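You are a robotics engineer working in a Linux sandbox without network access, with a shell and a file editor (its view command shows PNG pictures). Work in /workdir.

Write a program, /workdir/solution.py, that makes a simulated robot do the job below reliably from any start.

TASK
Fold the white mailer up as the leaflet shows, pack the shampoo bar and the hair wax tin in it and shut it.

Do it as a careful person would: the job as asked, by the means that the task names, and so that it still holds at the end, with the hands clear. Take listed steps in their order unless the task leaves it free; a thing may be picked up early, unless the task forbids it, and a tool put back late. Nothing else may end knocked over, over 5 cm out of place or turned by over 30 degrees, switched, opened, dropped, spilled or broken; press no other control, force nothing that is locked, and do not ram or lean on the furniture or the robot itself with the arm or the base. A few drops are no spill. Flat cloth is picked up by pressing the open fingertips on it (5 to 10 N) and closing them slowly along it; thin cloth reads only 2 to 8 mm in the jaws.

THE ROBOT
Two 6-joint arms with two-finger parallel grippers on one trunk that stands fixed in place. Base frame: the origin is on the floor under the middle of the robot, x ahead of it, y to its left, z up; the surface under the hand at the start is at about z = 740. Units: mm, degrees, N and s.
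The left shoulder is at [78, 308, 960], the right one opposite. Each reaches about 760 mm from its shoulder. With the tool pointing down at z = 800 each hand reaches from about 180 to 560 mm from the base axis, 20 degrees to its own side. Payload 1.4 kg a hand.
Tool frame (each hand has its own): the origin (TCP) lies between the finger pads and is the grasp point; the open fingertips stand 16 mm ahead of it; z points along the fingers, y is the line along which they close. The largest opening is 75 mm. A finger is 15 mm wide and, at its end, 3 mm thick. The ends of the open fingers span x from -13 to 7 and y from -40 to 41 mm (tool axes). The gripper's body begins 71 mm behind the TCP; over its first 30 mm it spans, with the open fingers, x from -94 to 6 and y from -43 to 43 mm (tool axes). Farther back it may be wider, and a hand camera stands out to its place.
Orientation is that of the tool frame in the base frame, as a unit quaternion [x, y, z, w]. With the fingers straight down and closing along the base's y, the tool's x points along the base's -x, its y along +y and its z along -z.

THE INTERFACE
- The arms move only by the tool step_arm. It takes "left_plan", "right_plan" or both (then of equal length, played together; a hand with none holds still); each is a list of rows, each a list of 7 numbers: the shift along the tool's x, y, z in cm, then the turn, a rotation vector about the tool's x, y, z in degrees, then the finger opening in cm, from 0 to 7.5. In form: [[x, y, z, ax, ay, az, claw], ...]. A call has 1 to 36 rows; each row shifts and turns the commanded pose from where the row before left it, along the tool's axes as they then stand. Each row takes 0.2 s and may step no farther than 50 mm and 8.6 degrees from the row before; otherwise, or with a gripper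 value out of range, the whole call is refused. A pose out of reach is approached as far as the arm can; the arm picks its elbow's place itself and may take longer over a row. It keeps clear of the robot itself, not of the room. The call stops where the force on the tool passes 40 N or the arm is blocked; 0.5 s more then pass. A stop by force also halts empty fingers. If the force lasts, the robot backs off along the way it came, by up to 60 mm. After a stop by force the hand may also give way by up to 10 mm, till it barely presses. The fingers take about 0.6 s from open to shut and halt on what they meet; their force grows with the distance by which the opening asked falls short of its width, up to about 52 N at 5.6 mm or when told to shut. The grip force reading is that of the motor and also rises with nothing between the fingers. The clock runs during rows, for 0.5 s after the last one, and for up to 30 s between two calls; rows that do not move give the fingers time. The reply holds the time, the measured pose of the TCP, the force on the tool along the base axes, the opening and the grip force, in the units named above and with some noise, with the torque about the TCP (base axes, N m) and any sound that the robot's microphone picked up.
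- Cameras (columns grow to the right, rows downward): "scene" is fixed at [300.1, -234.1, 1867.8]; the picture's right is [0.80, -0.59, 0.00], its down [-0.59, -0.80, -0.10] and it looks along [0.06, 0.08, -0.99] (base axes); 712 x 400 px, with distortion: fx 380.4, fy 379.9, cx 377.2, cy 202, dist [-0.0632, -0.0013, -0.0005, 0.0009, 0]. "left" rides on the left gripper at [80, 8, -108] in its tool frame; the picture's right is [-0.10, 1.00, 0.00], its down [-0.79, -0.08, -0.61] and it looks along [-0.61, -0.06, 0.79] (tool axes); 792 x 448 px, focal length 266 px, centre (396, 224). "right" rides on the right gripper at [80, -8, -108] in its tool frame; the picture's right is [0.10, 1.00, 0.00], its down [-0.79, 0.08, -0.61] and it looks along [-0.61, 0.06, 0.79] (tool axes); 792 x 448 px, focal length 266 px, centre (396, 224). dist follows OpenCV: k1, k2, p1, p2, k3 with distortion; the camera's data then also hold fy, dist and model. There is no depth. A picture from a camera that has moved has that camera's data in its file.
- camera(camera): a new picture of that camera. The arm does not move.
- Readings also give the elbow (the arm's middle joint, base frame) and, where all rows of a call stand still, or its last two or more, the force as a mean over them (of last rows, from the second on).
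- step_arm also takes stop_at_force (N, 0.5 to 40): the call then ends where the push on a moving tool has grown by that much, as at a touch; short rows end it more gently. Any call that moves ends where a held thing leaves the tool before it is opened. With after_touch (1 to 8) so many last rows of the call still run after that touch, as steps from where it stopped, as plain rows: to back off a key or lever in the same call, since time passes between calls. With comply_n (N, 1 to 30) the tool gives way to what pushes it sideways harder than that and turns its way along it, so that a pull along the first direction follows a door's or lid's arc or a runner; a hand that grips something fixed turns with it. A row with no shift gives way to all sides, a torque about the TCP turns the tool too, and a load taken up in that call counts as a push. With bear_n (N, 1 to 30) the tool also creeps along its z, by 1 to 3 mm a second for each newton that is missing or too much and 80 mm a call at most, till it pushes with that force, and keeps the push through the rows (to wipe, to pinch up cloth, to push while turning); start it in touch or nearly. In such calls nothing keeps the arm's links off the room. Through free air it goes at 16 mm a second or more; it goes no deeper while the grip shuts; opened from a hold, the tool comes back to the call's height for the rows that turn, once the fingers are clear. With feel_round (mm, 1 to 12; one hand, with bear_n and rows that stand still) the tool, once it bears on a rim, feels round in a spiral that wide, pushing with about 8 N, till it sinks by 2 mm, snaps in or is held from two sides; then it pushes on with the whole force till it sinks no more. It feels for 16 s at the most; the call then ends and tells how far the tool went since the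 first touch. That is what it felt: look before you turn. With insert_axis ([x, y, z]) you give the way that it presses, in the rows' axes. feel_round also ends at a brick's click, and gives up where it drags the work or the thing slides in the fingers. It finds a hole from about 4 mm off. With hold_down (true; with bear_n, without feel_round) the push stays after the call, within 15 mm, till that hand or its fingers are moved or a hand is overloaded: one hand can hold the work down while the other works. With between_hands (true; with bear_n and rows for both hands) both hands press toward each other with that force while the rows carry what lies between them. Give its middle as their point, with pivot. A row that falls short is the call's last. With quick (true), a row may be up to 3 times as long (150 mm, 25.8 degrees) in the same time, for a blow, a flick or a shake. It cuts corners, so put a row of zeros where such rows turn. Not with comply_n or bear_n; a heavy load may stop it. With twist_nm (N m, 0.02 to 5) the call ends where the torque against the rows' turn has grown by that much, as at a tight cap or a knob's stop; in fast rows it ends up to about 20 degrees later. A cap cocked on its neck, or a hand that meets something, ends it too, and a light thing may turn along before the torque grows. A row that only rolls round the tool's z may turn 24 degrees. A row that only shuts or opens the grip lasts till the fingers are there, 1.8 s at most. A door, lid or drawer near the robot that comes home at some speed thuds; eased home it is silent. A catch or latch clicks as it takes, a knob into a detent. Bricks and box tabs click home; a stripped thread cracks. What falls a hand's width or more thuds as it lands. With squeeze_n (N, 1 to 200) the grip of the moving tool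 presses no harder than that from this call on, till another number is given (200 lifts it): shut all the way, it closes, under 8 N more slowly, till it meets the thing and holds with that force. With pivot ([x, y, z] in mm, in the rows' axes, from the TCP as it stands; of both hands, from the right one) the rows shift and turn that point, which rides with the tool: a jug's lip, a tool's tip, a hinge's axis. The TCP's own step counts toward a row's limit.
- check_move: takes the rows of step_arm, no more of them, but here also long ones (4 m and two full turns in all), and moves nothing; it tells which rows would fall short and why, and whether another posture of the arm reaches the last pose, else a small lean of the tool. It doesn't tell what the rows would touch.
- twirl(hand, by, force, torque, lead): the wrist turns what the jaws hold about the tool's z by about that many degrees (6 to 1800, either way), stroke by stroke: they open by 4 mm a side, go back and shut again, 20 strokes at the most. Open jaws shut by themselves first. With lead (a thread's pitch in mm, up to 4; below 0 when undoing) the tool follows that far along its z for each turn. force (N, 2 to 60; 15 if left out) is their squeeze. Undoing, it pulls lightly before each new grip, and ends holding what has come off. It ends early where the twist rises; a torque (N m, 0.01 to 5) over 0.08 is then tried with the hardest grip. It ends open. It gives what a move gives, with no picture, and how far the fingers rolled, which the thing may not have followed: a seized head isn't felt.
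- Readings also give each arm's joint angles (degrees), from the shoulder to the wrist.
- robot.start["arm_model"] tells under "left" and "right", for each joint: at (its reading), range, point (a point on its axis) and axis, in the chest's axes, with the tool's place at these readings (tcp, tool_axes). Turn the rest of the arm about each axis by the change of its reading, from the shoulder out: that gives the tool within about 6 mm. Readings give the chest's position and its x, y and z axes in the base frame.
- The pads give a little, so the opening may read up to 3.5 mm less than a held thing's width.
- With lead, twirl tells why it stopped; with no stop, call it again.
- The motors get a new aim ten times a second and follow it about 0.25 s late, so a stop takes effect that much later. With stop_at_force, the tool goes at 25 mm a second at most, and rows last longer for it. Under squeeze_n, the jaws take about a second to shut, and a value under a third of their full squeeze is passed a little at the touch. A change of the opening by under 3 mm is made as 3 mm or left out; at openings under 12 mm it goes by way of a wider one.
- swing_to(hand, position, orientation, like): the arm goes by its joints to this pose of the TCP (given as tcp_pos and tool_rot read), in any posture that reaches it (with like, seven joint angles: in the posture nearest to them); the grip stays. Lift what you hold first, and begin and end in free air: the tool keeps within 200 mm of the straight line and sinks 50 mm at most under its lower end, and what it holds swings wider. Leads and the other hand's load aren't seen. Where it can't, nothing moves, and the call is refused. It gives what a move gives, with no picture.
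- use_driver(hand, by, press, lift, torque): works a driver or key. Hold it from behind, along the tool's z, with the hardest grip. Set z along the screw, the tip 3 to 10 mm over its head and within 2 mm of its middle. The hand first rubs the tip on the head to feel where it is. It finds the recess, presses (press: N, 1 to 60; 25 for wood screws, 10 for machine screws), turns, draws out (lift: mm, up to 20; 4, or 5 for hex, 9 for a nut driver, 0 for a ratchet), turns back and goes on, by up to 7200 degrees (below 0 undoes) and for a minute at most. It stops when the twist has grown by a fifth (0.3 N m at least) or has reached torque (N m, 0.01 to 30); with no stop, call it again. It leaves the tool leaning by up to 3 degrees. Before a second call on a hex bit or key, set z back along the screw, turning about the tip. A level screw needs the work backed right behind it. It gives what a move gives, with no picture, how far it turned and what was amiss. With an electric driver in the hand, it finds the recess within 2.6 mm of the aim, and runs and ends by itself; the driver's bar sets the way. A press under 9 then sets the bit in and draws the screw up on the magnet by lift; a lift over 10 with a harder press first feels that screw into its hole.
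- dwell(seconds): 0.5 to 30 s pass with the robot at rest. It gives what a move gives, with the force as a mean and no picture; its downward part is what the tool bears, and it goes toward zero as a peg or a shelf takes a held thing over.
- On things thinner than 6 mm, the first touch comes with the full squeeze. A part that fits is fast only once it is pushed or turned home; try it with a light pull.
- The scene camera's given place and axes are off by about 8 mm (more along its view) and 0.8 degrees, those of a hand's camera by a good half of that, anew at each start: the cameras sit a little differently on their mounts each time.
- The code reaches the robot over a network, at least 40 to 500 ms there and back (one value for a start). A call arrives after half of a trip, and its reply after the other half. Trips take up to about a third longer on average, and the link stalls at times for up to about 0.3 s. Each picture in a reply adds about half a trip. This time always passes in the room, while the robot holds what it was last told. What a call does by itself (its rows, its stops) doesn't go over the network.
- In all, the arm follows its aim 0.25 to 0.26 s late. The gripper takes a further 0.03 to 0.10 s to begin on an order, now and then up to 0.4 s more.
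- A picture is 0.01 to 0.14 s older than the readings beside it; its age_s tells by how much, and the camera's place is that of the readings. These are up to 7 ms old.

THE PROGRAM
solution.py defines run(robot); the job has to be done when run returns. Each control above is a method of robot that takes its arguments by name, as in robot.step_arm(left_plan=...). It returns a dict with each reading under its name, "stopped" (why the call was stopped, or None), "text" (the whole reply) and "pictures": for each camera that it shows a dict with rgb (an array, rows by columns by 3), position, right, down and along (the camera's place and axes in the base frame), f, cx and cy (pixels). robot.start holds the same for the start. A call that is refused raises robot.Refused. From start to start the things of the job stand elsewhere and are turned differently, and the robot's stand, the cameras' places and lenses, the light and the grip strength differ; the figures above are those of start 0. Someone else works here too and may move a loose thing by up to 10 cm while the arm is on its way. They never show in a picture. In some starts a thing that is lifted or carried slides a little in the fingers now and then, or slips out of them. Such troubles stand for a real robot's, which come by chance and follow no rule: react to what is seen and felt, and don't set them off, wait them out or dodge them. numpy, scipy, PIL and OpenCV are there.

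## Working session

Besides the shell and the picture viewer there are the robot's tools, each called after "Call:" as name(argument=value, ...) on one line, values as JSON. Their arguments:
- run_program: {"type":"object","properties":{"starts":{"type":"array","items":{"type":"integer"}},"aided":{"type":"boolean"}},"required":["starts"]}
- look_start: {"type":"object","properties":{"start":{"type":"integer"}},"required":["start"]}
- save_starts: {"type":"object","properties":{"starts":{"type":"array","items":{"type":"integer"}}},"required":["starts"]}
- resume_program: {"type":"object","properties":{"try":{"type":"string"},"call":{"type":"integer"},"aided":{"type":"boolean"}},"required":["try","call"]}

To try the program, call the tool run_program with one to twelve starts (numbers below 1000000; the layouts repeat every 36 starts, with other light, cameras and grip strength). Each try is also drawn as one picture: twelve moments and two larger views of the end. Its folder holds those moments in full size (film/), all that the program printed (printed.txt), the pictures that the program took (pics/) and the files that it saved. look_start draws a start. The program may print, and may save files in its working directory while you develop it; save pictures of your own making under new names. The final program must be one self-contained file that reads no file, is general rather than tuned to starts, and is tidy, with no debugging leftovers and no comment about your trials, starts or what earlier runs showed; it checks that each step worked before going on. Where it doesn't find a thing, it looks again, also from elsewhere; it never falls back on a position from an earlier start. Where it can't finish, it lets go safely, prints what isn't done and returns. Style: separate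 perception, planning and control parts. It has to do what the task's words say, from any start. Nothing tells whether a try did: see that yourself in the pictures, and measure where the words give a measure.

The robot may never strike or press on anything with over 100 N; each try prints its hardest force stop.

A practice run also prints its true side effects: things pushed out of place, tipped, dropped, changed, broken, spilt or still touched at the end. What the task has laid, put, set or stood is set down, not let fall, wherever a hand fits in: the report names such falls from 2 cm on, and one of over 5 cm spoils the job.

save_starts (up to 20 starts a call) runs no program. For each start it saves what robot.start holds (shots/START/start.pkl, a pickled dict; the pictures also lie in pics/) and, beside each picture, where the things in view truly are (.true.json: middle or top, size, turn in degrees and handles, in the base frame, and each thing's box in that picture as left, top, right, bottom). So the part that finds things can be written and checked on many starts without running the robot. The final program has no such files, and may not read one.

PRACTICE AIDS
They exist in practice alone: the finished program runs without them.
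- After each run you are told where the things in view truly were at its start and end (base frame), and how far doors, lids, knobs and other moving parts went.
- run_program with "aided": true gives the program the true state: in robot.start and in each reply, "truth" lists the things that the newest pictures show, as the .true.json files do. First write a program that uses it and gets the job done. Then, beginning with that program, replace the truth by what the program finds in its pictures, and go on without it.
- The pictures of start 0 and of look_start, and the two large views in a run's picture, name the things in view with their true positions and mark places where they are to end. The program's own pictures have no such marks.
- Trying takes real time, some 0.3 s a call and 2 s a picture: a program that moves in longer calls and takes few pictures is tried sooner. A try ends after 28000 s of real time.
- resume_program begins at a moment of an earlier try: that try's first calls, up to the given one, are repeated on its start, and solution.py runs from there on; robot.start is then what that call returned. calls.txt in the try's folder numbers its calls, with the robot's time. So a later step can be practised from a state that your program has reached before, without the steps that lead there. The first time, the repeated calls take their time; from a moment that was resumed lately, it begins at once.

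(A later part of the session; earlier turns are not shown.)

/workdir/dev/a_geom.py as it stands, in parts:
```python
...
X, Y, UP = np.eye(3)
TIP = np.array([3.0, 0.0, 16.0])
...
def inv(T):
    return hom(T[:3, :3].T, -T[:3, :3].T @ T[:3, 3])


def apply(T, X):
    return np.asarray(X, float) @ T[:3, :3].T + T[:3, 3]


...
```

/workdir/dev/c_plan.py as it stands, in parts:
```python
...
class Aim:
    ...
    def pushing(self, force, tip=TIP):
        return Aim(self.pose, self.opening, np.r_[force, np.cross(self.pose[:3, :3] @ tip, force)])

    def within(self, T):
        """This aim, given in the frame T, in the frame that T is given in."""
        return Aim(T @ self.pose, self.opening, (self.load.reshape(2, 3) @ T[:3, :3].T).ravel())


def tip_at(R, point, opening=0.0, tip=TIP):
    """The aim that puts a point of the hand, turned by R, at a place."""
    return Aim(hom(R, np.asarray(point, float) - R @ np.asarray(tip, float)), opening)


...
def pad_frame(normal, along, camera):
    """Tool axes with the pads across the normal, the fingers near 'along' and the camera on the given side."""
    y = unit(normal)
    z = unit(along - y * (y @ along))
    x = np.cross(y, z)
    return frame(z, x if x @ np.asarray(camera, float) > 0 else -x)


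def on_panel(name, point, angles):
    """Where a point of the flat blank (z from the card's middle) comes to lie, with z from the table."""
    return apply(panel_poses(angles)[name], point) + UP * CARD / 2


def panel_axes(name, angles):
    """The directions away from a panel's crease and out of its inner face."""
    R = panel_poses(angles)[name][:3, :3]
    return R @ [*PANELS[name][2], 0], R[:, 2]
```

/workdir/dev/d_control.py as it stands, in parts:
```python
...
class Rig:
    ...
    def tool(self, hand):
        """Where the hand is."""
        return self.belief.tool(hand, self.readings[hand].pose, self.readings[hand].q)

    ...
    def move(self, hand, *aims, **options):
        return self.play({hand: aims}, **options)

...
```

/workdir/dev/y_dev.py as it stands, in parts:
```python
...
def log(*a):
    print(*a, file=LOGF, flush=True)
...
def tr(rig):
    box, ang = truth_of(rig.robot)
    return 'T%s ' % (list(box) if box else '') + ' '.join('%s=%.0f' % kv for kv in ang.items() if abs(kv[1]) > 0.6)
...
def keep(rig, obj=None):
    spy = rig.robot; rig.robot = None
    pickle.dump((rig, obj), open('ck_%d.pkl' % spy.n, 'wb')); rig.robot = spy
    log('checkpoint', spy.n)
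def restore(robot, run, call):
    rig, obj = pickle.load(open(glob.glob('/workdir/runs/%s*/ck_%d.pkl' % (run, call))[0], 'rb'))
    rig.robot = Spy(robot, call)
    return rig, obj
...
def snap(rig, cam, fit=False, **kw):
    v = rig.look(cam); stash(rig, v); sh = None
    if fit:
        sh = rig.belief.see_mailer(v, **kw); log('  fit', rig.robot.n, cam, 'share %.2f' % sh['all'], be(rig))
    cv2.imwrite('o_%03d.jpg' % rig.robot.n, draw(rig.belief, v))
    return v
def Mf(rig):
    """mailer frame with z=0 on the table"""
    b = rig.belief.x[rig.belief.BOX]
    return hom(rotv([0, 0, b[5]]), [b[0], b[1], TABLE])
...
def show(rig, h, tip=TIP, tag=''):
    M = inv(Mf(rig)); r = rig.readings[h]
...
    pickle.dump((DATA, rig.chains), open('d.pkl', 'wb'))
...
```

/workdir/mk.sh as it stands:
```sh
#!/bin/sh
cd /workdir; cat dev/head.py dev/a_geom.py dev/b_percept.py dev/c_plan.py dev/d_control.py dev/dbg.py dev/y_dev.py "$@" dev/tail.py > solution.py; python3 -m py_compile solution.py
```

```bash
cd /workdir; cat dev/y_dev.py dev/dbg.py dev/e5.py dev/head.py dev/tail.py; cat dev/mo.py
```

```text
# ================================================================ DEV HARNESS
import pickle, os, time, glob
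LOGF = open('log.txt', 'w') if '/runs/' in os.getcwd() else None
def log(*a):
    print(*a, file=LOGF, flush=True)
def say(*a):
    log(*a); print(*a)
np.set_printoptions(suppress=True, precision=1, linewidth=200)
DATA = []
class Spy:
    def __init__(s, robot, n=0):
        s._r = robot; s.n = n; s.start = robot.start; s.Refused = robot.Refused; s.truth = robot.start.get('truth', []); s.t = 0; s.last = robot.start
        s.txt = open('texts.txt', 'w')
    def __getattr__(s, name):
        f = getattr(s._r, name)
        def g(**kw):
            r = f(**kw); s.n += 1
            print(s.n, name, {k: (len(v) if k.endswith('plan') else v) for k, v in kw.items()}, '\n', r['text'], file=s.txt, flush=True)
            if r.get('truth'): s.truth = r['truth']
            if 't' in r: s.t = r['t']; s.last = r
            s.reply = r
            return r
        return g
SHORT = {'front wall':'front','back wall':'back','lid':'lid','tuck flap':'tuck'}
for w, c in (('right','R'),('left','L')):
    SHORT.update({w+' outer wall':'outer'+c, w+' wall top':'top'+c, w+' inner wall':'inner'+c, w+' back ear':'backear'+c, w+' front ear':'frontear'+c, w+' lid wing':'wing'+c})
def truth_of(spy):
    ang = {}; box = None
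    for t in spy.truth:
        n = t['name'].replace('white mailer', '').strip()
        if n == '': box = (*t['centre'], t['yaw'], t['tilt'])
        elif n in SHORT: ang[SHORT[n]] = t['now']
    return box, ang
def tr(rig):
    box, ang = truth_of(rig.robot)
    return 'T%s ' % (list(box) if box else '') + ' '.join('%s=%.0f' % kv for kv in ang.items() if abs(kv[1]) > 0.6)
def be(rig):
    B = rig.belief; b = B.x[B.BOX]
    return 'B[%.1f %.1f %.1f yaw %.1f tilt %.1f] ' % (*b[:3], wrap(np.degrees(b[5])), np.degrees(np.hypot(b[3], b[4]))) + ' '.join('%s=%.0f' % kv for kv in B.angles().items() if abs(kv[1]) > 0.6)
def keep(rig, obj=None):
    spy = rig.robot; rig.robot = None
    pickle.dump((rig, obj), open('ck_%d.pkl' % spy.n, 'wb')); rig.robot = spy
    log('checkpoint', spy.n)
def restore(robot, run, call):
    rig, obj = pickle.load(open(glob.glob('/workdir/runs/%s*/ck_%d.pkl' % (run, call))[0], 'rb'))
    rig.robot = Spy(robot, call)
    return rig, obj
def stash(rig, view):
    """Keeps what is needed to fit this picture again offline."""
    v = dict(view.__dict__); v.pop('blue'); v['rgb'] = np.clip(v['rgb'], 0, 255).astype('uint8')
    pickle.dump((v, rig.belief, truth_of(rig.robot)), open('v_%03d.pkl' % rig.robot.n, 'wb'))
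def snap(rig, cam, fit=False, **kw):
    v = rig.look(cam); stash(rig, v); sh = None
    if fit:
        sh = rig.belief.see_mailer(v, **kw); log('  fit', rig.robot.n, cam, 'share %.2f' % sh['all'], be(rig))
    cv2.imwrite('o_%03d.jpg' % rig.robot.n, draw(rig.belief, v))
    return v
def Mf(rig):
    """mailer frame with z=0 on the table"""
    b = rig.belief.x[rig.belief.BOX]
    return hom(rotv([0, 0, b[5]]), [b[0], b[1], TABLE])
def at_tip(R, p, tip):
    return hom(R, np.asarray(p, float) - R @ np.asarray(tip, float))
def show(rig, h, tip=TIP, tag=''):
    M = inv(Mf(rig)); r = rig.readings[h]
    DATA.append(dict(h=h, tag=tag, qa=rig.arms[h].q.copy(), way=rig.arms[h].way.copy(), cmd=rig.arms[h].command.copy(), q=r.q, pose=r.pose, F=r.force, T=rig.robot.last[h + '_wrist_torque'], tip=tip))
    pickle.dump((DATA, rig.chains), open('d.pkl', 'wb'))
    log('%d t=%.0f %s %s tip' % (rig.robot.n, rig.robot.t, tag, h[0]), apply(M @ rig.tool(h), tip), 'aim', apply(M @ rig.aim(h).pose, tip), 'F', M[:3, :3] @ r.force, 'w%.1f' % r.opening, tr(rig))
def calibrate(rig):
    m = truth_of(rig.robot)[0]
    B = rig.belief; B.place_box(m[0], m[1], m[3], 1, 0.5)
    C = apply(Mf(rig), [0, 30, 0])
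    rig.play({h: [Aim(hom(frame([0, 0, -1], [-1, 0, 0]), [300, s * 330, 950]), 75)] for h, s in zip(HANDS, (1, -1))}, step=40, swing=7, free=True)
    for h, s in zip(HANDS, (1, -1)):
        for i, (dx, dy, z, zx, zy, a) in enumerate([(-60, 60, 900, 0, 0, 0), (-30, 60, 850, 0.2, -0.5, 50), (-60, 130, 800, 0.2, -0.6, 90), (-90, 0, 810, 0.6, 0, -10), (-60, 30, 810, 0.1, -0.1, 40)]):
            R = frame([zx, zy * s, -1], [-np.cos(np.radians(a)), s * np.sin(np.radians(a)), 0])
            rig.move(h, Aim(hom(R, [C[0] + dx, C[1] + s * dy, z]), 75), step=40, swing=7, free=True)
            v = rig.look(h); stash(rig, v)
            ft = B.see_fingertips(v) if i < 3 else None
            sh = B.see_mailer(v, reaches=(30, 25, 20, 15, 10, 6, 4, 3, 3) if i < 3 else (15, 10, 6, 4, 3, 3))
            log('cal', h, i, ft, 'share %.2f' % sh['all'], be(rig))
            cv2.imwrite('o_%03d.jpg' % rig.robot.n, draw(B, v))
        rig.move(h, Aim(hom(frame([0, 0, -1], [-1, 0, 0]), [300, s * 330, 900]), 75), step=40, swing=7, free=True)
    snap(rig, 'scene', True, reaches=(12, 10, 6, 4, 3, 2))
    for h in HANDS: log(h, np.degrees(B.x[B.PART[h]][:6]), B.x[B.PART[h]][16:19], B.x[B.PART[h]][22:])

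from scipy.spatial import ConvexHull, cKDTree
def hull_points(H, step=2.5):
    c = ConvexHull(H); P = []
    for t in H[c.simplices]:
        n = int(max(np.linalg.norm(t - np.roll(t, 1, 0), axis=1)) / step) + 1
        i, j = np.mgrid[:n + 1, :n + 1]; k = i + j <= n
        P.append(t[0] + np.outer(i[k] / n, t[1] - t[0]) + np.outer(j[k] / n, t[2] - t[0]))
    P = np.vstack(P); return P[np.unique(np.round(P / (step * 0.7)), axis=0, return_index=True)[1]], c.equations
_HC = {}
def hand_model(h, w):
    k = (h, round(w))
    if k not in _HC:
        parts = [hull_points(H) for H in hand_hulls(h, w)]
        P = np.vstack([p for p, _ in parts]); _HC[k] = (P, np.concatenate([[i] * len(p) for i, (p, _) in enumerate(parts)]), cKDTree(P), [e for _, e in parts])
    return _HC[k]
PARTS = ['f%d' % i for i in range(5)] * 2 + ['body', 'wrist', 'stalk', 'cam']
def hand_dist(h, T, w, X):
    P, part, tree, EQ = hand_model(h, w)
    Y = apply(inv(T), X); d, j = tree.query(Y)
    near = np.nonzero(d < 25)[0]
    if len(near):
        ins = np.min([(Y[near] @ E[:, :3].T + E[:, 3]).max(1) for E in EQ], 0)
        d[near] = np.where(ins < 0, ins, d[near])
    i = d.argmin()
    return d[i], PARTS[part[j[i]]], i
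def hands_gap(TL, wl, TR, wr):
    P, part = hand_model('right', wr)[:2]
    d, a, i = hand_dist('left', TL, wl, apply(TR, P[::5]))
    return '%.0f %s-%s' % (d, a, PARTS[part[::5][i]])
_G = {n: (lambda g: g[inside(PANELS[n][3], g)])(np.mgrid[-214:215:2.5, -113:267:2.5].reshape(2, -1).T) for n in NAMES}
_G = {n: np.vstack([np.c_[g, np.zeros(len(g))], EDGE_AT[EDGE_PANEL == i]]) for i, (n, g) in enumerate(_G.items())}
def box_gaps(h, T, w, angles, limit=12):
    """T in the mailer frame with z=0 on the table"""
    out = []; PP = panel_poses(angles)
    for n in NAMES:
        d, a, i = hand_dist(h, T, w, apply(PP[n], _G[n]) + [0, 0, 1.5])
        if d - 1.5 < limit: out.append('%s:%s %.0f' % (n, a, d - 1.5))
    P, part = hand_model(h, w)[:2]; z = apply(T, P)[:, 2]; k = part >= 10
    if z[k].min() < 25: out.append('table:%s %.0f' % (PARTS[part[k][z[k].argmin()]], z[k].min()))
    return ' | '.join(out)
def margins(rig, h, aims):
    q = rig.arms[h].q; last = rig.aim(h); worst = (999, 0, 0)
    for k, a in enumerate(aims):
        for u in (0.25, 0.5, 0.75, 1):
            b = last.toward(a, u)
            pose, q, short = rig.belief.reading_for(h, b.pose, q)
            c = rig.chains[h]; qc = q + c.jacobian(q).T @ b.load / Arm.STIFFNESS
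            m = np.degrees(np.minimum(qc - c.limits[:, 0], c.limits[:, 1] - qc))
            worst = min(worst, (m.min() - short, int(m.argmin()) + 1, k))
        last = a
    return worst
_play = Rig.play
def checked_play(rig, paths, *a, **k):
    for h, aims in paths.items():
        w = margins(rig, h, aims)
        if w[0] < 5: log('  !! margin %s %.0f joint %d aim %d' % (h, *w))
    ok = _play(rig, paths, *a, **k)
    if not ok: log('  !! STOP', rig.robot.n, rig.robot.last['stopped'], [l for l in rig.robot.last['text'].split('\n') if 'short' in l])
    return ok
Rig.play = checked_play
def draw(B,view,s=1,hands=True,pts=False,flip=True):
    img=cv2.resize(np.clip(view.rgb[:,:,::-1],0,255).astype('uint8'),None,fx=s,fy=s,interpolation=cv2.INTER_CUBIC)
    Tc=B.camera(view)
    def line(a,b,col):
        if a[2]>20 and b[2]>20:
            u=np.clip((view.pixels(np.array([a,b]))+0.5)*s-0.5,-9000,9000)
            cv2.line(img,tuple((u[0]*16).astype(int).tolist()),tuple((u[1]*16).astype(int).tolist()),col,1,cv2.LINE_AA,4)
    if pts:
        e=Outline(view,Tc,B.box(),B.angles(),B.robot_depth(view,Tc))
        if len(e.uv):
          off,fd=e.match(view,3)
          for u,f,o,g in zip(e.uv,e.falls,off,fd):
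            cv2.circle(img,tuple((((u+0.5)*s-0.5)*16).astype(int).tolist()),20,((0,200,0) if f else (255,120,0)) if g and abs(o)<1.5 else (0,0,255),-1,cv2.LINE_AA,4)
    else:
      PP=panel_poses(B.angles())
      for n in NAMES:
        T=inv(Tc)@B.box()@PP[n]; P=np.array([[x,y,0] for x,y in PANELS[n][3]],float)
        P[:,2]=1.5*np.sign(inv(T)[2,3]); Y=apply(T,P)
        for a,b in zip(Y,np.roll(Y,-1,0)): line(a,b,(0,0,255))
    if hands:
      for h,r in view.readings.items():
        T=inv(Tc)@B.tool(h,r.pose,r.q)
        for H in hand_hulls(h,r.opening)[:None if h!=view.name else 11]:
            Y=apply(T,H)
            if (Y[:,2]>15).all():
                hull=cv2.convexHull((((view.pixels(Y)+0.5)*s-0.5)*16).astype(np.int32)); cv2.polylines(img,[hull],True,(0,255,255),1,cv2.LINE_AA,4)
    return img[::-1,::-1].copy() if flip and view.name!='scene' else img
def tile(ims,f='tmp/a.png',cols=2,w=1584):
    ims=[cv2.resize(i,(ims[0].shape[1],ims[0].shape[0])) for i in ims]
    while len(ims)%cols: ims.append(np.zeros_like(ims[0]))
    im=np.vstack([np.hstack(ims[i:i+cols]) for i in range(0,len(ims),cols)])
    s=min(1,w/im.shape[1]); cv2.imwrite(f,cv2.resize(im,None,fx=s,fy=s,interpolation=cv2.INTER_AREA))
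def run(robot):
    rig, _ = restore(robot, '027', 50)
    M = Mf(rig); cam = M[:3, :3].T @ [-1, 0, 0]; h = 'left'; x0 = -18
    H = lambda y, z, f=0, a=0.7: tip_at(pad_frame(Y * np.cos(a) - UP * np.sin(a), -UP, cam), [x0, y, z], 0).pushing(np.array([0, 0, -f])).within(M)
    a = np.radians(48); R = pad_frame(Y * np.cos(a) + UP * np.sin(a), -UP, cam); w = 36; tp = (3, -w / 2 * np.sign(R[1, 1]), 16)
    A = lambda p, f=(0, 0, 0): tip_at(R, p, w, tp).pushing(np.array(f, float), tp).within(M)
    rig.place(h, A([x0, -150, 60]), A([x0, -125, 8]))
    rig.move(h, A([x0, -120, 1.5]), A([x0, -105, 1.5]), step=4); show(rig, h, tp, 'under')
    rig.move('right', H(63, 3), H(63, 30), H(30, 35), H(0, 35), step=8); show(rig, 'right', TIP, 'over')
    rig.move('right', H(0, 3, 3), H(0, 3, 20), step=4); show(rig, 'right', TIP, 'hold')
    keep(rig)
    B = lambda th, r=52: A(on_panel('front', [x0, -51.5 - r, -2], {'front': th}))
    lo = 5
    for top in (30, 50, 75, 95, 115, 130, 145):
        rig.move(h, *[B(t) for t in np.arange(lo, top + 1, 5)], step=6); show(rig, h, TIP, 'push %d' % top)
        if top == 115: snap(rig, h); snap(rig, 'right')
        lo = max(5, top - 50)
        rig.move(h, *[B(t) for t in np.arange(top, lo - 1, -5)], step=6); show(rig, h, TIP, 'back')
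        rig.robot.dwell(seconds=8); log('   ', tr(rig))
        if top == 75:
            rig.move(h, A([x0, -135, 25]), A([x0, -135, 25]).opened(0)); w = 0; tp = TIP; keep(rig)
        if top == 115: keep(rig)
    rig.robot.dwell(seconds=30); log('   ', tr(rig))
    keep(rig)
__name__ = 'prog'
import sys as _s, types as _t
_m = _t.ModuleType('prog'); _m.__dict__.update(globals()); _s.modules['prog'] = _m
import sys,glob,cv2,numpy as np,os
run=sorted(glob.glob('/workdir/runs/%s*'%(sys.argv[1] if '_' in sys.argv[1] else '%03d_'%int(sys.argv[1]))))[0]
sel=sys.argv[2:]; cols=2; raw=False
if sel and sel[0]=='raw': raw=True; sel=sel[1:]
if sel and sel[0].startswith('c'): cols=int(sel[0][1:]); sel=sel[1:]
fs=sorted(glob.glob(run+'/o_*.jpg')); num=lambda f:int(os.path.basename(f)[2:-4].split('_')[0])
if sel and ':' in sel[0]:
    a,b=sel[0].split(':'); fs=[f for f in fs if int(a or 0)<=num(f)<=int(b or 9999)]
elif sel: fs=[f for s in sel for f in fs if num(f)==int(s)]
ims=[]
for f in fs:
    i=cv2.imread(f)
    if raw:
        import pickle; sys.path.insert(0,'/workdir')
        g=glob.glob(run+'/pics/%03d_*.png'%num(f))
        if g:
            i=cv2.imread(g[0]); i=i if 'scene' in g[0] else i[::-1,::-1].copy()
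    i=cv2.resize(i,(792,448)); cv2.putText(i,str(num(f)),(5,25),0,0.8,(0,0,255),2); ims.append(i)
while len(ims)%cols: ims.append(np.zeros_like(ims[0]))
im=np.vstack([np.hstack(ims[i:i+cols]) for i in range(0,len(ims),cols)])
s=min(1,1584/im.shape[1]); im=cv2.resize(im,None,fx=s,fy=s,interpolation=cv2.INTER_AREA)
cv2.imwrite('/workdir/tmp/a.png',im); print([num(f) for f in fs])
```

```bash
cd /workdir; ls start0/pics shots/26 shots/26/pics; cat shots/26/pics/000_scene.true.json | head -c 5000; cat runs/029*/log.txt | tail -30; cat dev/e6.py
```

```text
shots/26:
pics
start.pkl

shots/26/pics:
000_left.json
000_left.png
000_left.true.json
000_right.json
000_right.png
000_right.true.json
000_scene.json
000_scene.png
000_scene.true.json

start0/pics:
000_left.json
000_left.png
000_right.json
000_right.png
000_scene.json
000_scene.png
{"time_s": 0.0, "things": [{"name": "white mailer", "centre": [343.0, -45.0, 741.0], "size": [166.0, 103.0, 3.0], "yaw": -167.0, "tilt": 0, "foot_top_z": [740.0, 743.0], "box": [354, 193, 427, 281]}, {"name": "shampoo bar", "centre": [443.0, 338.0, 750.0], "size": [78.0, 52.0, 20.0], "yaw": 104.0, "tilt": 0, "foot_top_z": [740.0, 760.0], "box": [187, 199, 230, 236]}, {"name": "white mailer inside", "top": [344.0, -49.0, 743.0], "size": [122.0, 76.0], "yaw": -167.0}, {"name": "hair wax tin", "centre": [366.0, -389.0, 749.0], "size": [52.0, 52.0, 18.0], "yaw": 51.0, "tilt": 0, "foot_top_z": [740.0, 758.0], "box": [531, 188, 555, 213]}, {"name": "white mailer front wall", "centre": [325.0, 35.0, 741.0], "moves": "turns", "axis": [0.98, 0.22, 0.0], "pivot": [332.0, 6.0, 741.0], "now": 0.0, "shut_open": [90.0, 0.0], "box": [333, 211, 381, 290]}, {"name": "white mailer left front ear", "centre": [425.0, 56.0, 741.0], "handles": [[443.0, 56.0, 741.0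]], "moves": "turns", "axis": [0.22, -0.98, 0.0], "pivot": [403.0, 53.0, 741.0], "now": -0.0, "shut_open": [90.0, 0.0], "box": [335, 206, 339, 217]}, {"name": "white mailer right front ear", "centre": [225.0, 12.0, 741.0], "handles": [[210.0, 4.0, 741.0]], "moves": "turns", "axis": [-0.22, 0.98, 0.0], "pivot": [247.0, 19.0, 741.0], "now": -0.0, "shut_open": [90.0, 0.0], "box": [356, 280, 387, 308]}, {"name": "white mailer lid", "centre": [378.0, -203.0, 741.0], "moves": "turns", "axis": [-0.98, -0.22, 0.0], "pivot": [367.0, -155.0, 741.0], "now": -0.0, "shut_open": [90.0, 0.0], "box": [425, 176, 494, 248]}, {"name": "white mailer right lid wing", "centre": [286.0, -224.0, 741.0], "handles": [[267.0, -238.0, 741.0]], "moves": "turns", "axis": [-0.22, 0.98, 0.0], "pivot": [307.0, -217.0, 741.0], "now": 0.0, "shut_open": [90.0, 0.0], "box": [452, 233, 494, 263]}, {"name": "white mailer tuck flap", "centre": [395.0, -278.0, 741.0], "handles": [[399.0, -297.0, 741.0]], "moves": "turns", "axis": [-0.98, -0.22, 0.0], "pivot": [389.0, -252.0, 741.0], "now": -0.0, "shut_open": [90.0, 0.0], "box": [469, 170, 512, 229]}, {"name": "white mailer back wall", "centre": [361.0, -125.0, 741.0], "moves": "turns", "axis": [-0.98, -0.22, 0.0], "pivot": [354.0, -95.0, 741.0], "now": -0.0, "shut_open": [90.0, 0.0], "box": [398, 184, 453, 262]}, {"name": "white mailer right back ear", "centre": [260.0, -146.0, 741.0], "handles": [[243.0, -146.0, 741.0]], "moves": "turns", "axis": [-0.22, 0.98, 0.0], "pivot": [283.0, -143.0, 741.0], "now": 0.0, "shut_open": [90.0, 0.0], "box": [428, 252, 456, 281]}, {"name": "white mailer left outer wall", "centre": [454.0, -20.0, 741.0], "moves": "turns", "axis": [0.22, -0.98, 0.0], "pivot": [424.0, -27.0, 741.0], "now": -0.0, "shut_open": [90.0, 0.0], "box":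 [347, 168, 397, 209]}, {"name": "white mailer right outer wall", "centre": [232.0, -69.0, 741.0], "moves": "turns", "axis": [-0.22, 0.98, 0.0], "pivot": [262.0, -63.0, 741.0], "now": -0.0, "shut_open": [90.0, 0.0], "box": [382, 263, 439, 309]}, {"name": "white mailer left lid wing", "centre": [470.0, -183.0, 741.0], "handles": [[493.0, -188.0, 741.0]], "moves": "turns", "axis": [0.22, -0.98, 0.0], "pivot": [448.0, -186.0, 741.0], "now": 0.0, "shut_open": [90.0, 0.0], "box": [425, 155, 457, 187]}, {"name": "white mailer left wall top", "centre": [487.0, -13.0, 741.0], "moves": "turns", "axis": [0.22, -0.98, 0.0], "pivot": [484.0, -13.0, 741.0], "now": -0.0, "shut_open": [90.0, 0.0], "box": [346, 166, 386, 183]}]}54 t=96 under l tip [ -17.3 -105.9    1.9] aim [ -18.  -105.     1.5] F [ 0.  -2.3  2.3] w35.7 T[343.0, -45.0, 744.0, -168.0, 2] back=2
55 t=102 over r tip [-19.1  -0.4  35.3] aim [-18.  -0.  35.] F [5.9 1.  0.3] w0.0 T[343.0, -45.0, 744.0, -168.0, 3] back=3
56 t=107 hold r tip [-13.    3.1  -1.4] aim [-18.  -0.   3.] F [-1.4 -0.2 18.6] w0.0 T[343.0, -45.0, 741.0, -167.0, 0] front=7 back=3
checkpoint 56
57 t=109 push 30 l tip [-16.7 -95.1  27. ] aim [-18.  -85.5  39.1] F [-1.2  0.3 -5.9] w36.1 T[343.0, -45.0, 741.0, -167.0, 0] front=14 back=3
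58 t=111 back l tip [-16.2 -97.5  15.1] aim [-18.  -91.4  17.4] F [ 1.8 -2.9  4. ] w36.1 T[343.0, -45.0, 741.0, -167.0, 0] front=3 back=3
    T[343.0, -45.0, 741.0, -168.0, 0] front=3 back=3
60 t=122 push 50 l tip [-16.3 -91.5  35.4] aim [-18.  -74.4  53.4] F [-0.8 -5.7 -4.3] w36.5 T[343.0, -45.0, 741.0, -168.0, 0] front=23 back=3
61 t=125 back l tip [-16.5 -93.9  15.7] aim [-18.  -91.4  17.4] F [ 1.3 -1.3  1.9] w35.7 T[343.0, -45.0, 741.0, -167.0, 0] front=8 back=3
    T[343.0, -45.0, 741.0, -167.0, 0] front=8 back=3
63 t=138 push 75 l tip [-13.8 -70.4  48. ] aim [-18.  -54.8  64.6] F [ 0.8 -5.6 -0.5] w36.5 T[343.0, -45.0, 741.0, -167.0, 0] front=47 back=3
64 t=140 back l tip [-15.1 -89.3  32.1] aim [-18.  -87.4  35. ] F [0.4 0.2 1.4] w36.1 T[343.0, -45.0, 741.0, -167.0, 0] front=24 back=3
    T[343.0, -45.0, 741.0, -167.0, 0] front=24 back=3
checkpoint 66
67 t=155 push 95 l tip [-16.7 -48.5  53.3] aim [-18.  -49.   53.5] F [ 0.2 -0.9  2.5] w0.0 T[343.0, -45.0, 741.0, -167.0, 0] front=21 back=3
68 t=158 back l tip [-17.9 -89.   35.9] aim [-18.  -89.7  36.9] F [0.2 0.6 1.4] w0.0 T[343.0, -45.0, 741.0, -167.0, 0] front=21 back=3
    T[343.0, -45.0, 741.0, -167.0, 0] front=21 back=3
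70 t=171 push 115 l tip [-17.7 -30.6  49.4] aim [-18.  -31.3  49.5] F [ 0.1 -2.2 -1.9] w0.0 T[343.0, -45.0, 741.0, -167.0, 0] front=21 back=3
73 t=175 back l tip [-17.9 -75.4  48. ] aim [-18.  -75.3  47.8] F [-0.3 -0.6  1.7] w0.0 T[343.0, -45.0, 741.0, -167.0, 0] front=21 back=3
    T[343.0, -45.0, 741.0, -167.0, 0] front=21 back=3
checkpoint 74
75 t=187 push 130 l tip [-17.7 -19.7  41.8] aim [-18.  -19.6  42.6] F [ 1.1 -1.9  1.4] w0.0 T[343.0, -45.0, 741.0, -167.0, 0] front=21 back=3
76 t=190 back l tip [-18.  -61.9  53.1] aim [-18.  -62.5  52.4] F [-0.7  0.9 -0.4] w0.0 T[343.0, -45.0, 741.0, -167.0, 0] front=21 back=3
    T[343.0, -45.0, 741.0, -167.0, 0] front=21 back=3
78 t=202 push 145 l tip [-17.7 -10.   32.1] aim [-18.  -10.1  33. ] F [ 2.1 -1.7  0.9] w0.0 T[343.0, -45.0, 741.0, -167.0, 0] front=21 back=3
79 t=205 back l tip [-20.4 -48.6  53.4] aim [-18.  -49.   53.5] F [-1.7  2.3 -2.4] w0.0 T[343.0, -45.0, 741.0, -167.0, 0] front=21 back=3
    T[343.0, -45.0, 741.0, -167.0, 0] front=21 back=3
    T[343.0, -45.0, 741.0, -167.0, 0] front=21 back=3
checkpoint 81
def run(robot):
    rig = Rig(Spy(robot)); rng = np.random.default_rng(0); D = []
    home = lambda s: hom(frame([0, 0, -1], [-1, 0, 0]), [330, s * 250, 900])
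    rig.play({h: [(home(s), 75)] for h, s in zip(HANDS, (1, -1))}, step=40, swing=8)
    def rec(tag):
        r = rig.robot.reply
        D.append({h: dict(tag=tag, qc=rig.posture[h].copy(), cmd=rig.command[h].copy(), q=rig.readings[h].q, pose=rig.readings[h].pose, F=r[h + '_force'], T=r[h + '_wrist_torque']) for h in HANDS})
    rec('start')
    for k in range(8):
        base = {h: hom(rotv(rng.normal(size=3) * 0.2) @ home(s)[:3, :3] @ turn([0, 1, 0], -15), home(s)[:3, 3] + rng.uniform(-50, 50, 3)) for h, s in zip(HANDS, (1, -1))}
        rig.play({h: [(base[h], None)] for h in HANDS}, step=20); rec('big')
        rig.play({h: [(base[h], None)] for h in HANDS}, rest=3); rec('rest')
        for j in range(7):
            sc = [1, 2, 4, 8, 8, 3, 15][j]
            rig.play({h: [(rig.aim(h) @ hom(rotv(rng.normal(size=3) * sc / 300), rng.normal(size=3) * sc), None)] for h in HANDS}, step=4); rec('small')
    pickle.dump((D, rig.chains), open('d.pkl', 'wb'))
```

View /workdir/start0/pics/000_scene.png

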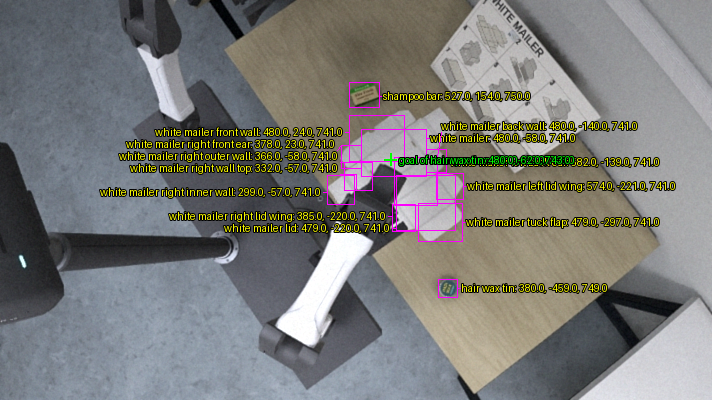

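```bash
cd /workdir; cat > dev/e5.py <<'EOF'
def run(robot):
    rig, _ = restore(robot, '029', 66)
    M = Mf(rig); cam = M[:3, :3].T @ [-1, 0, 0]; h = 'left'; x0 = -18
    a = np.radians(48); R = pad_frame(Y * np.cos(a) + UP * np.sin(a), -UP, cam)
    A = lambda p, f=(0, 0, 0): tip_at(R, p, 0).pushing(np.array(f, float)).within(M)
    r = 48
    def B(th, f=0):
        return A(on_panel('front', [x0, -51.5 - r, -3], {'front': th}), f * panel_axes('front', {'front': th})[1])
    def ang():
        p = apply(inv(M) @ rig.tool(h), TIP) - [0, -51.5, 1.5]
        return np.degrees(np.arctan2(p[2], -p[1])) + 3.5
    rig.move(h, A([x0, -135, 8]), B(10), step=8); show(rig, h, TIP, 'start')
    lo = 10; f = 5.0
    for top in (70, 90, 105, 120, 135, 150):
        th = lo
        while True:
            t0, th = th, min(top, th + 25)
            rig.move(h, *[B(t, f) for t in np.linspace(t0, th, 6)[1:]], step=6)
            lag = th - ang(); show(rig, h, TIP, 'push %d f=%.1f lag %.0f' % (th, f, lag))
            if th == top and abs(lag) < 2.5: break
            if th == top: f += lag * 0.84 * 0.16
        if top == 120: snap(rig, h); snap(rig, 'right')
        lo = max(10, top - 65)
        rig.move(h, *[B(t) for t in np.arange(top, lo - 1, -5)], step=6); show(rig, h, TIP, 'back')
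        rig.robot.dwell(seconds=5); log('   ', tr(rig))
        keep(rig)
    rig.robot.dwell(seconds=30); log('   ', tr(rig))
    keep(rig)
EOF
./mk.sh dev/e5.py
```

```text
(no output)
```

Call:
resume_program(try="029_start26", call=66, aided=true)

```text
start 26: the program ran to its end; ended at 310 s after 54 calls; force stops 0; side effects: order box is still touched; picture: runs/030_start26/film.png
truly, at the start (base frame, mm): white mailer middle [343.0, -45.0, 741.0], turned -167.0 degrees; shampoo bar middle [443.0, 338.0, 750.0], turned 104.0 degrees; white mailer inside top [344.0, -49.0, 743.0], turned -167.0 degrees; hair wax tin middle [366.0, -389.0, 749.0], turned 51.0 degrees; white mailer front wall middle [325.0, 35.0, 741.0], turned to 0.0 degrees (shut 90.0, open 0.0); white mailer left front ear middle [425.0, 56.0, 741.0], turned to -0.0 degrees (shut 90.0, open 0.0); white mailer right front ear middle [225.0, 12.0, 741.0], turned to -0.0 degrees (shut 90.0, open 0.0); white mailer lid middle [378.0, -203.0, 741.0], turned to -0.0 degrees (shut 90.0, open 0.0); white mailer right lid wing middle [286.0, -224.0, 741.0], turned to 0.0 degrees (shut 90.0, open 0.0); white mailer tuck flap middle [395.0, -278.0, 741.0], turned to -0.0 degrees (shut 90.0, open 0.0); white mailer back wall middle [361.0, -125.0, 741.0], turned to -0.0 degrees (shut 90.0, open 0.0); white mailer right back ear middle [260.0, -146.0, 741.0], turned to 0.0 degrees (shut 90.0, open 0.0); white mailer left outer wall middle [454.0, -20.0, 741.0], turned to -0.0 degrees (shut 90.0, open 0.0); white mailer right outer wall middle [232.0, -69.0, 741.0], turned to -0.0 degrees (shut 90.0, open 0.0); white mailer left lid wing middle [470.0, -183.0, 741.0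], turned to 0.0 degrees (shut 90.0, open 0.0); white mailer left wall top middle [487.0, -13.0, 741.0], turned to -0.0 degrees (shut 90.0, open 0.0)
truly, at the end (base frame, mm): white mailer middle [342.0, -45.0, 741.0], turned -168.0 degrees; shampoo bar middle [443.0, 338.0, 750.0], turned 104.0 degrees; white mailer inside top [343.0, -49.0, 743.0], turned -168.0 degrees; hair wax tin middle [366.0, -389.0, 749.0], turned 51.0 degrees; white mailer front wall middle [331.0, 7.0, 772.0], turned to 85.6 degrees (shut 90.0, open 0.0); white mailer back wall middle [360.0, -125.0, 743.0], turned to 2.8 degrees (shut 90.0, open 0.0); white mailer left front ear middle [430.0, 33.0, 770.0], turned to -8.4 degrees (shut 90.0, open 0.0); white mailer left outer wall middle [454.0, -20.0, 742.0], turned to 0.0 degrees (shut 90.0, open 0.0); white mailer left back ear middle [460.0, -102.0, 743.0], turned to 0.1 degrees (shut 90.0, open 0.0); white mailer right front ear middle [230.0, -11.0, 770.0], turned to -8.4 degrees (shut 90.0, open 0.0); white mailer left wall top middle [487.0, -13.0, 742.0], turned to -0.0 degrees (shut 90.0, open 0.0); white mailer right outer wall middle [231.0, -70.0, 742.0], turned to 0.0 degrees (shut 90.0, open 0.0); white mailer right back ear middle [260.0, -146.0, 743.0], turned to 0.0 degrees (shut 90.0, open 0.0); white mailer lid middle [378.0, -204.0, 747.0], turned to 0.0 degrees (shut 90.0, open 0.0); white mailer left inner wall middle [519.0, -6.0, 742.0], turned to -0.0 degrees (shut 90.0, open 0.0); white mailer left lid wing middle [470.0, -183.0, 747.0], turned to 0.0 degrees (shut 90.0, open 0.0)
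truly, parts that move: white mailer front wall turns from 90 (shut) to 0 (open) degrees: 0 at the start, 0 to 144 on the way, 85.6 at the end; white mailer left front ear turns from 90 (shut) to 0 (open) degrees: -0 at the start, -21 to -0 on the way, -8.4 at the end; white mailer right front ear turns from 90 (shut) to 0 (open) degrees: -0 at the start, -21 to -0 on the way, -8.4 at the end; white mailer lid turns from 90 (shut) to 0 (open) degrees: -0 at the start, -0 to 0.1 on the way, 0 at the end; white mailer right lid wing turns from 90 (shut) to 0 (open) degrees: 0 at the start, 0 to 0 on the way, 0 at the end; white mailer tuck flap turns from 90 (shut) to 0 (open) degrees: -0 at the start, -0 to -0 on the way, -0 at the end; white mailer back wall turns from 90 (shut) to 0 (open) degrees: -0 at the start, -0 to 2.8 on the way, 2.8 at the end; white mailer right back ear turns from 90 (shut) to 0 (open) degrees: 0 at the start, 0 to 0 on the way, 0 at the end
```

```bash
cd /workdir; cat $(ls -d runs/* | tail -1)/log.txt
```

```text
67 t=153 start l tip [-17.7 -98.4   7. ] aim [-18.  -99.3   6.9] F [ 1.6 -0.6  1.8] w0.0 T[343.0, -45.0, 741.0, -167.0, 0] front=22 back=3
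68 t=156 push 35 f=5.0 lag -13 l tip [-18.4 -85.   33.9] aim [-18.  -92.5  26.6] F [ 3.2 -1.8 -3.1] w0.0 T[343.0, -45.0, 741.0, -167.0, 0] front=48 back=3
69 t=158 push 60 f=5.0 lag -3 l tip [-18.2 -75.8  41.9] aim [-18.  -78.1  41.6] F [ 1.  -3.1 -5.5] w0.0 T[343.0, -45.0, 741.0, -167.0, 0] front=60 back=3
70 t=159 push 70 f=5.0 lag -2 l tip [-18.  -69.2  45.9] aim [-18.  -70.7  45.6] F [-0.7 -4.2 -2.8] w0.0 T[343.0, -45.0, 741.0, -167.0, 0] front=70 back=3
71 t=163 back l tip [ -16.2 -100.7    5.2] aim [-18.  -99.3   6.9] F [ 2.1 -0.2  2.7] w0.0 T[343.0, -45.0, 741.0, -167.0, 0] front=34 back=3
    T[343.0, -45.0, 741.0, -167.0, 0] front=34 back=3
checkpoint 72
73 t=171 push 35 f=5.0 lag -19 l tip [-19.  -82.6  38.9] aim [-18.  -92.5  26.6] F [-0.9 -1.8 -4.4] w0.0 T[343.0, -45.0, 741.0, -167.0, 0] front=53 back=3
74 t=173 push 60 f=5.0 lag -9 l tip [-18.8 -72.7  47.6] aim [-18.  -78.1  41.6] F [ 2.  -3.9 -2.6] w0.0 T[343.0, -45.0, 741.0, -167.0, 0] front=67 back=3
75 t=175 push 85 f=5.0 lag -4 l tip [-18.2 -55.7  51.6] aim [-18.  -58.7  49.1] F [ 4.9 -8.1  2.2] w0.0 T[343.0, -45.0, 741.0, -167.0, 0] front=86 back=3
76 t=176 push 90 f=5.0 lag -6 l tip [-19.3 -49.7  52.3] aim [-18.  -54.5  49.5] F [ 3.3 -4.9  2.1] w0.0 T[343.0, -45.0, 741.0, -167.0, 0] front=93 back=3
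77 t=178 push 90 f=4.3 lag -6 l tip [-18.2 -49.7  51.9] aim [-18.  -54.5  49.5] F [ 0.1 -3.8 -0.3] w0.0 T[343.0, -45.0, 741.0, -167.0, 0] front=93 back=3
78 t=180 push 90 f=3.5 lag -5 l tip [-18.2 -49.8  51.8] aim [-18.  -54.5  49.5] F [ 0.9 -2.7  0.6] w0.0 T[343.0, -45.0, 741.0, -167.0, 0] front=93 back=3
79 t=182 push 90 f=2.8 lag -5 l tip [-18.  -50.3  51.2] aim [-18.  -54.5  49.5] F [ 1.2 -2.1 -0.3] w0.0 T[343.0, -45.0, 741.0, -168.0, 0] front=93 back=3
80 t=184 push 90 f=2.1 lag -4 l tip [-18.2 -50.8  51. ] aim [-18.  -54.5  49.5] F [ 1.  -1.6  1.2] w0.0 T[343.0, -45.0, 741.0, -168.0, 0] front=92 back=3
81 t=185 push 90 f=1.6 lag -3 l tip [-17.4 -51.9  49.9] aim [-18.  -54.5  49.5] F [ 0.1 -2.1  0.8] w0.0 T[343.0, -45.0, 741.0, -168.0, 0] front=92 back=3
82 t=187 push 90 f=1.1 lag -2 l tip [-16.9 -52.7  49.3] aim [-18.  -54.5  49.5] F [-0.2 -1.4 -0.4] w0.0 T[343.0, -45.0, 741.0, -168.0, 0] front=90 back=3
83 t=191 back l tip [-17.3 -96.6  18.2] aim [-18.  -96.3  19.1] F [-0.8  0.8  1. ] w0.0 T[343.0, -45.0, 741.0, -168.0, 0] front=53 back=3
    T[343.0, -45.0, 741.0, -168.0, 0] front=53 back=3
checkpoint 84
85 t=198 push 50 f=1.1 lag -4 l tip [-19.2 -82.9  39.5] aim [-18.  -84.7  36.3] F [ 1.6 -2.2 -2. ] w0.0 T[343.0, -45.0, 741.0, -168.0, 0] front=54 back=3
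86 t=200 push 75 f=1.1 lag 0 l tip [-18.7 -66.9  47.5] aim [-18.  -66.8  47.1] F [ 1.3 -2.5 -1.5] w0.0 T[343.0, -45.0, 741.0, -168.0, 0] front=74 back=3
87 t=202 push 100 f=1.1 lag 6 l tip [-17.6 -51.   44.6] aim [-18.  -46.1  49.3] F [ 1.7 -4.2  0.4] w0.0 T[343.0, -45.0, 741.0, -168.0, 0] front=92 back=3
88 t=203 push 105 f=1.1 lag 6 l tip [-16.5 -47.7  43.1] aim [-18.  -42.   48.6] F [ 0.2 -4.6  0.8] w0.0 T[343.0, -45.0, 741.0, -168.0, 0] front=96 back=3
89 t=205 push 105 f=2.0 lag 5 l tip [-16.8 -46.5  43.9] aim [-18.  -42.   48.6] F [-0.3 -3.9  1.2] w0.0 T[343.0, -45.0, 741.0, -168.0, 0] front=98 back=3
90 t=207 push 105 f=2.6 lag 2 l tip [-16.4 -44.3  44.5] aim [-18.  -42.   48.6] F [ 2.1 -4.8  1. ] w0.0 T[343.0, -45.0, 741.0, -168.0, 0] front=100 back=3
91 t=211 back l tip [-16.4 -90.1  29.5] aim [-18.  -90.2  30.1] F [0.2 0.8 1.2] w0.0 T[343.0, -45.0, 741.0, -168.0, 0] front=57 back=3
    T[343.0, -45.0, 741.0, -168.0, 0] front=57 back=3
checkpoint 92
93 t=218 push 65 f=2.6 lag -8 l tip [-19.3 -69.7  50.5] aim [-18.  -74.5  43.7] F [-0.2 -1.7 -2.6] w0.0 T[343.0, -45.0, 741.0, -168.0, 0] front=72 back=3
94 t=220 push 90 f=2.6 lag -2 l tip [-17.2 -53.1  50.2] aim [-18.  -54.5  49.5] F [ 2.5 -3.5  0.2] w0.0 T[343.0, -45.0, 741.0, -168.0, 0] front=90 back=3
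95 t=222 push 115 f=2.6 lag 0 l tip [-17.4 -35.   43.7] aim [-18.  -33.9  46.3] F [ 0.5 -5.5  2.9] w0.0 T[343.0, -45.0, 741.0, -168.0, 0] front=112 back=3
96 t=223 push 120 f=2.6 lag 2 l tip [-16.8 -32.8  43.3] aim [-18.  -30.1  44.6] F [-1.8 -3.3  1.7] w0.0 T[343.0, -45.0, 741.0, -168.0, 0] front=115 back=3
99 t=228 back l tip [-17.7 -81.   38.7] aim [-18.  -81.5  39.1] F [-0.4  0.1  1.7] w0.0 T[343.0, -45.0, 741.0, -168.0, 0] front=65 back=3
    T[343.0, -45.0, 741.0, -168.0, 0] front=65 back=3
checkpoint 100
101 t=236 push 80 f=2.6 lag -5 l tip [-19.4 -59.2  52.5] aim [-18.  -62.8  48.2] F [ 0.3 -1.8 -0.5] w0.0 T[343.0, -45.0, 741.0, -168.0, 0] front=83 back=3
102 t=237 push 105 f=2.6 lag -1 l tip [-18.8 -40.6  49.8] aim [-18.  -42.   48.6] F [ 4.3 -5.5  1.3] w0.0 T[343.0, -45.0, 741.0, -168.0, 0] front=104 back=3
103 t=239 push 130 f=2.6 lag -0 l tip [-18.4 -22.8  40.3] aim [-18.  -22.9  40.2] F [ 5.3 -6.5  4. ] w0.0 T[343.0, -45.0, 741.0, -168.0, 0] front=127 back=3
104 t=241 push 135 f=2.6 lag 0 l tip [-18.1 -19.3  37.9] aim [-18.  -19.7  37.6] F [ 5.6 -5.8  5.5] w0.0 T[343.0, -45.0, 741.0, -168.0, 0] front=132 back=3
105 t=245 back l tip [-18.1 -70.6  46.3] aim [-18.  -70.7  45.6] F [-2.   1.3  1.2] w0.0 T[343.0, -45.0, 741.0, -168.0, 0] front=74 back=3
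    T[343.0, -45.0, 741.0, -168.0, 0] front=74 back=3
checkpoint 106
107 t=252 push 95 f=2.6 lag -3 l tip [-18.5 -47.1  52.1] aim [-18.  -50.3  49.6] F [ 2.8 -3.7  1.8] w0.0 T[343.0, -45.0, 741.0, -168.0, 0] front=97 back=3
108 t=254 push 120 f=2.6 lag -1 l tip [-18.2 -28.3  45.5] aim [-18.  -30.1  44.6] F [ 3.1 -4.9  3.7] w0.0 T[343.0, -45.0, 741.0, -168.0, 0] front=119 back=3
109 t=256 push 145 f=2.6 lag 4 l tip [-18.4 -14.5  35.4] aim [-18.  -13.9  31.5] F [ 4.  -7.9  8.1] w0.0 T[343.0, -45.0, 741.0, -168.0, 0] front=138 back=3 frontearL=-5 frontearR=-5
110 t=257 push 150 f=2.6 lag 6 l tip [-18.6 -13.1  33.3] aim [-18.  -11.4  28.1] F [-0.4 -4.1  6.9] w0.0 T[343.0, -45.0, 741.0, -168.0, 0] front=141 back=3 frontearL=-12 frontearR=-12
111 t=259 push 150 f=3.4 lag 5 l tip [-18.7 -12.9  32.7] aim [-18.  -11.4  28.1] F [ 0.5 -6.3  6.1] w0.0 T[343.0, -45.0, 741.0, -168.0, 0] front=141 back=3 frontearL=-14 frontearR=-14
112 t=261 push 150 f=4.2 lag 5 l tip [-18.7 -12.6  32.4] aim [-18.  -11.4  28.1] F [-0.2 -5.5  6.8] w0.0 T[343.0, -45.0, 741.0, -168.0, 0] front=142 back=3 frontearL=-15 frontearR=-15
113 t=263 push 150 f=4.8 lag 4 l tip [-18.7 -12.2  31.8] aim [-18.  -11.4  28.1] F [ 1.8 -6.1  6.4] w0.0 T[343.0, -45.0, 741.0, -168.0, 0] front=142 back=3 frontearL=-16 frontearR=-16
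114 t=264 push 150 f=5.4 lag 3 l tip [-18.7 -11.9  31.3] aim [-18.  -11.4  28.1] F [ 2.1 -6.8  7.1] w0.0 T[343.0, -45.0, 741.0, -168.0, 0] front=143 back=3 frontearL=-18 frontearR=-18
115 t=266 push 150 f=5.9 lag 3 l tip [-18.7 -11.9  31.3] aim [-18.  -11.4  28.1] F [ 1.1 -5.7  7.5] w0.0 T[343.0, -45.0, 741.0, -168.0, 0] front=143 back=3 frontearL=-18 frontearR=-18
116 t=268 push 150 f=6.3 lag 3 l tip [-18.5 -11.6  31. ] aim [-18.  -11.4  28.1] F [ 0.6 -6.4  7.1] w0.0 T[343.0, -45.0, 741.0, -168.0, 0] front=144 back=3 frontearL=-20 frontearR=-20
117 t=270 push 150 f=6.7 lag 2 l tip [-18.6 -11.4  30.6] aim [-18.  -11.4  28.1] F [ 0.5 -4.5  9.1] w0.0 T[343.0, -45.0, 741.0, -168.0, 0] front=144 back=3 frontearL=-21 frontearR=-21
118 t=274 back l tip [-18.4 -58.9  49.3] aim [-18.  -58.7  49.1] F [-1.9  2.2 -2.7] w0.0 T[343.0, -45.0, 741.0, -168.0, 0] front=86 back=3 frontearL=-8 frontearR=-8
    T[343.0, -45.0, 741.0, -168.0, 0] front=86 back=3 frontearL=-8 frontearR=-8
checkpoint 119
    T[342.0, -45.0, 741.0, -168.0, 0] front=86 back=3 frontearL=-8 frontearR=-8
checkpoint 120
```

```bash
cd /workdir; cat > dev/e5.py <<'EOF'
def run(robot):
    rig, _ = restore(robot, '030', 100)
    M = Mf(rig); cam = M[:3, :3].T @ [-1, 0, 0]; h = 'left'; x0 = -18
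    a = np.radians(48); R = pad_frame(Y * np.cos(a) + UP * np.sin(a), -UP, cam)
    A = lambda p, f=(0, 0, 0): tip_at(R, p, 0).pushing(np.array(f, float)).within(M)
    r = 48
    def B(th, f=0):
        return A(on_panel('front', [x0, -51.5 - r, -3], {'front': th}), f * panel_axes('front', {'front': th})[1])
    def cyc(top, wait, tag):
        rig.move(h, *[B(t, 3 * (t - 50) / (top - 50)) for t in np.linspace(55, top, 12)], step=6); show(rig, h, TIP, tag)
        for _ in range(wait):
            rig.robot.dwell(seconds=30); log('   held', tr(rig))
        rig.move(h, *[B(t) for t in np.linspace(top, 50, 12)], step=6); log('  back', tr(rig))
    for i in range(3): cyc(115, 0, 'cyc')
    cyc(115, 1, 'hold30')
    cyc(115, 3, 'hold90')
    for i in range(2):
        rig.robot.dwell(seconds=30); log('   ', tr(rig))
    keep(rig)
EOF
./mk.sh dev/e5.py
```

```text
(no output)
```

Call:
resume_program(try="030_start26", call=100, aided=true)

```text
start 26: the program ran to its end; ended at 451 s after 16 calls; force stops 0; side effects: order box is still touched; picture: runs/031_start26/film.png
truly, at the start (base frame, mm): white mailer middle [343.0, -45.0, 741.0], turned -167.0 degrees; shampoo bar middle [443.0, 338.0, 750.0], turned 104.0 degrees; white mailer inside top [344.0, -49.0, 743.0], turned -167.0 degrees; hair wax tin middle [366.0, -389.0, 749.0], turned 51.0 degrees; white mailer front wall middle [325.0, 35.0, 741.0], turned to 0.0 degrees (shut 90.0, open 0.0); white mailer left front ear middle [425.0, 56.0, 741.0], turned to -0.0 degrees (shut 90.0, open 0.0); white mailer right front ear middle [225.0, 12.0, 741.0], turned to -0.0 degrees (shut 90.0, open 0.0); white mailer lid middle [378.0, -203.0, 741.0], turned to -0.0 degrees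 (shut 90.0, open 0.0); white mailer right lid wing middle [286.0, -224.0, 741.0], turned to 0.0 degrees (shut 90.0, open 0.0); white mailer tuck flap middle [395.0, -278.0, 741.0], turned to -0.0 degrees (shut 90.0, open 0.0); white mailer back wall middle [361.0, -125.0, 741.0], turned to -0.0 degrees (shut 90.0, open 0.0); white mailer right back ear middle [260.0, -146.0, 741.0], turned to 0.0 degrees (shut 90.0, open 0.0); white mailer left outer wall middle [454.0, -20.0, 741.0], turned to -0.0 degrees (shut 90.0, open 0.0); white mailer right outer wall middle [232.0, -69.0, 741.0], turned to -0.0 degrees (shut 90.0, open 0.0); white mailer left lid wing middle [470.0, -183.0, 741.0], turned to 0.0 degrees (shut 90.0, open 0.0); white mailer left wall top middle [487.0, -13.0, 741.0], turned to -0.0 degrees (shut 90.0, open 0.0)
truly, at the end (base frame, mm): white mailer middle [342.0, -45.0, 741.0], turned -168.0 degrees; shampoo bar middle [443.0, 338.0, 750.0], turned 104.0 degrees; white mailer inside top [343.0, -49.0, 743.0], turned -168.0 degrees; hair wax tin middle [366.0, -389.0, 749.0], turned 51.0 degrees; white mailer front wall middle [329.0, 17.0, 769.0], turned to 66.3 degrees (shut 90.0, open 0.0); white mailer back wall middle [360.0, -125.0, 743.0], turned to 2.8 degrees (shut 90.0, open 0.0); white mailer left front ear middle [429.0, 39.0, 768.0], turned to -0.0 degrees (shut 90.0, open 0.0); white mailer left outer wall middle [454.0, -21.0, 742.0], turned to 0.3 degrees (shut 90.0, open 0.0); white mailer left back ear middle [460.0, -102.0, 743.0], turned to 0.1 degrees (shut 90.0, open 0.0); white mailer right front ear middle [229.0, -6.0, 768.0], turned to -0.0 degrees (shut 90.0, open 0.0); white mailer left wall top middle [487.0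, -13.0, 742.0], turned to -0.0 degrees (shut 90.0, open 0.0); white mailer right outer wall middle [231.0, -70.0, 742.0], turned to 0.3 degrees (shut 90.0, open 0.0); white mailer right back ear middle [260.0, -146.0, 743.0], turned to 0.0 degrees (shut 90.0, open 0.0); white mailer lid middle [377.0, -204.0, 747.0], turned to 0.0 degrees (shut 90.0, open 0.0); white mailer left inner wall middle [519.0, -6.0, 742.0], turned to -0.0 degrees (shut 90.0, open 0.0); white mailer left lid wing middle [469.0, -183.0, 747.0], turned to 0.0 degrees (shut 90.0, open 0.0)
truly, parts that move: white mailer front wall turns from 90 (shut) to 0 (open) degrees: 0 at the start, 0 to 115.2 on the way, 66.3 at the end; white mailer left front ear turns from 90 (shut) to 0 (open) degrees: -0 at the start, -0 to -0 on the way, -0 at the end; white mailer right front ear turns from 90 (shut) to 0 (open) degrees: -0 at the start, -0 to -0 on the way, -0 at the end; white mailer lid turns from 90 (shut) to 0 (open) degrees: -0 at the start, -0 to 0.1 on the way, 0 at the end; white mailer right lid wing turns from 90 (shut) to 0 (open) degrees: 0 at the start, 0 to 0 on the way, 0 at the end; white mailer tuck flap turns from 90 (shut) to 0 (open) degrees: -0 at the start, -0 to -0 on the way, -0 at the end; white mailer back wall turns from 90 (shut) to 0 (open) degrees: -0 at the start, -0 to 2.8 on the way, 2.8 at the end; white mailer right back ear turns from 90 (shut) to 0 (open) degrees: 0 at the start, 0 to 0 on the way, 0 at the end
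```

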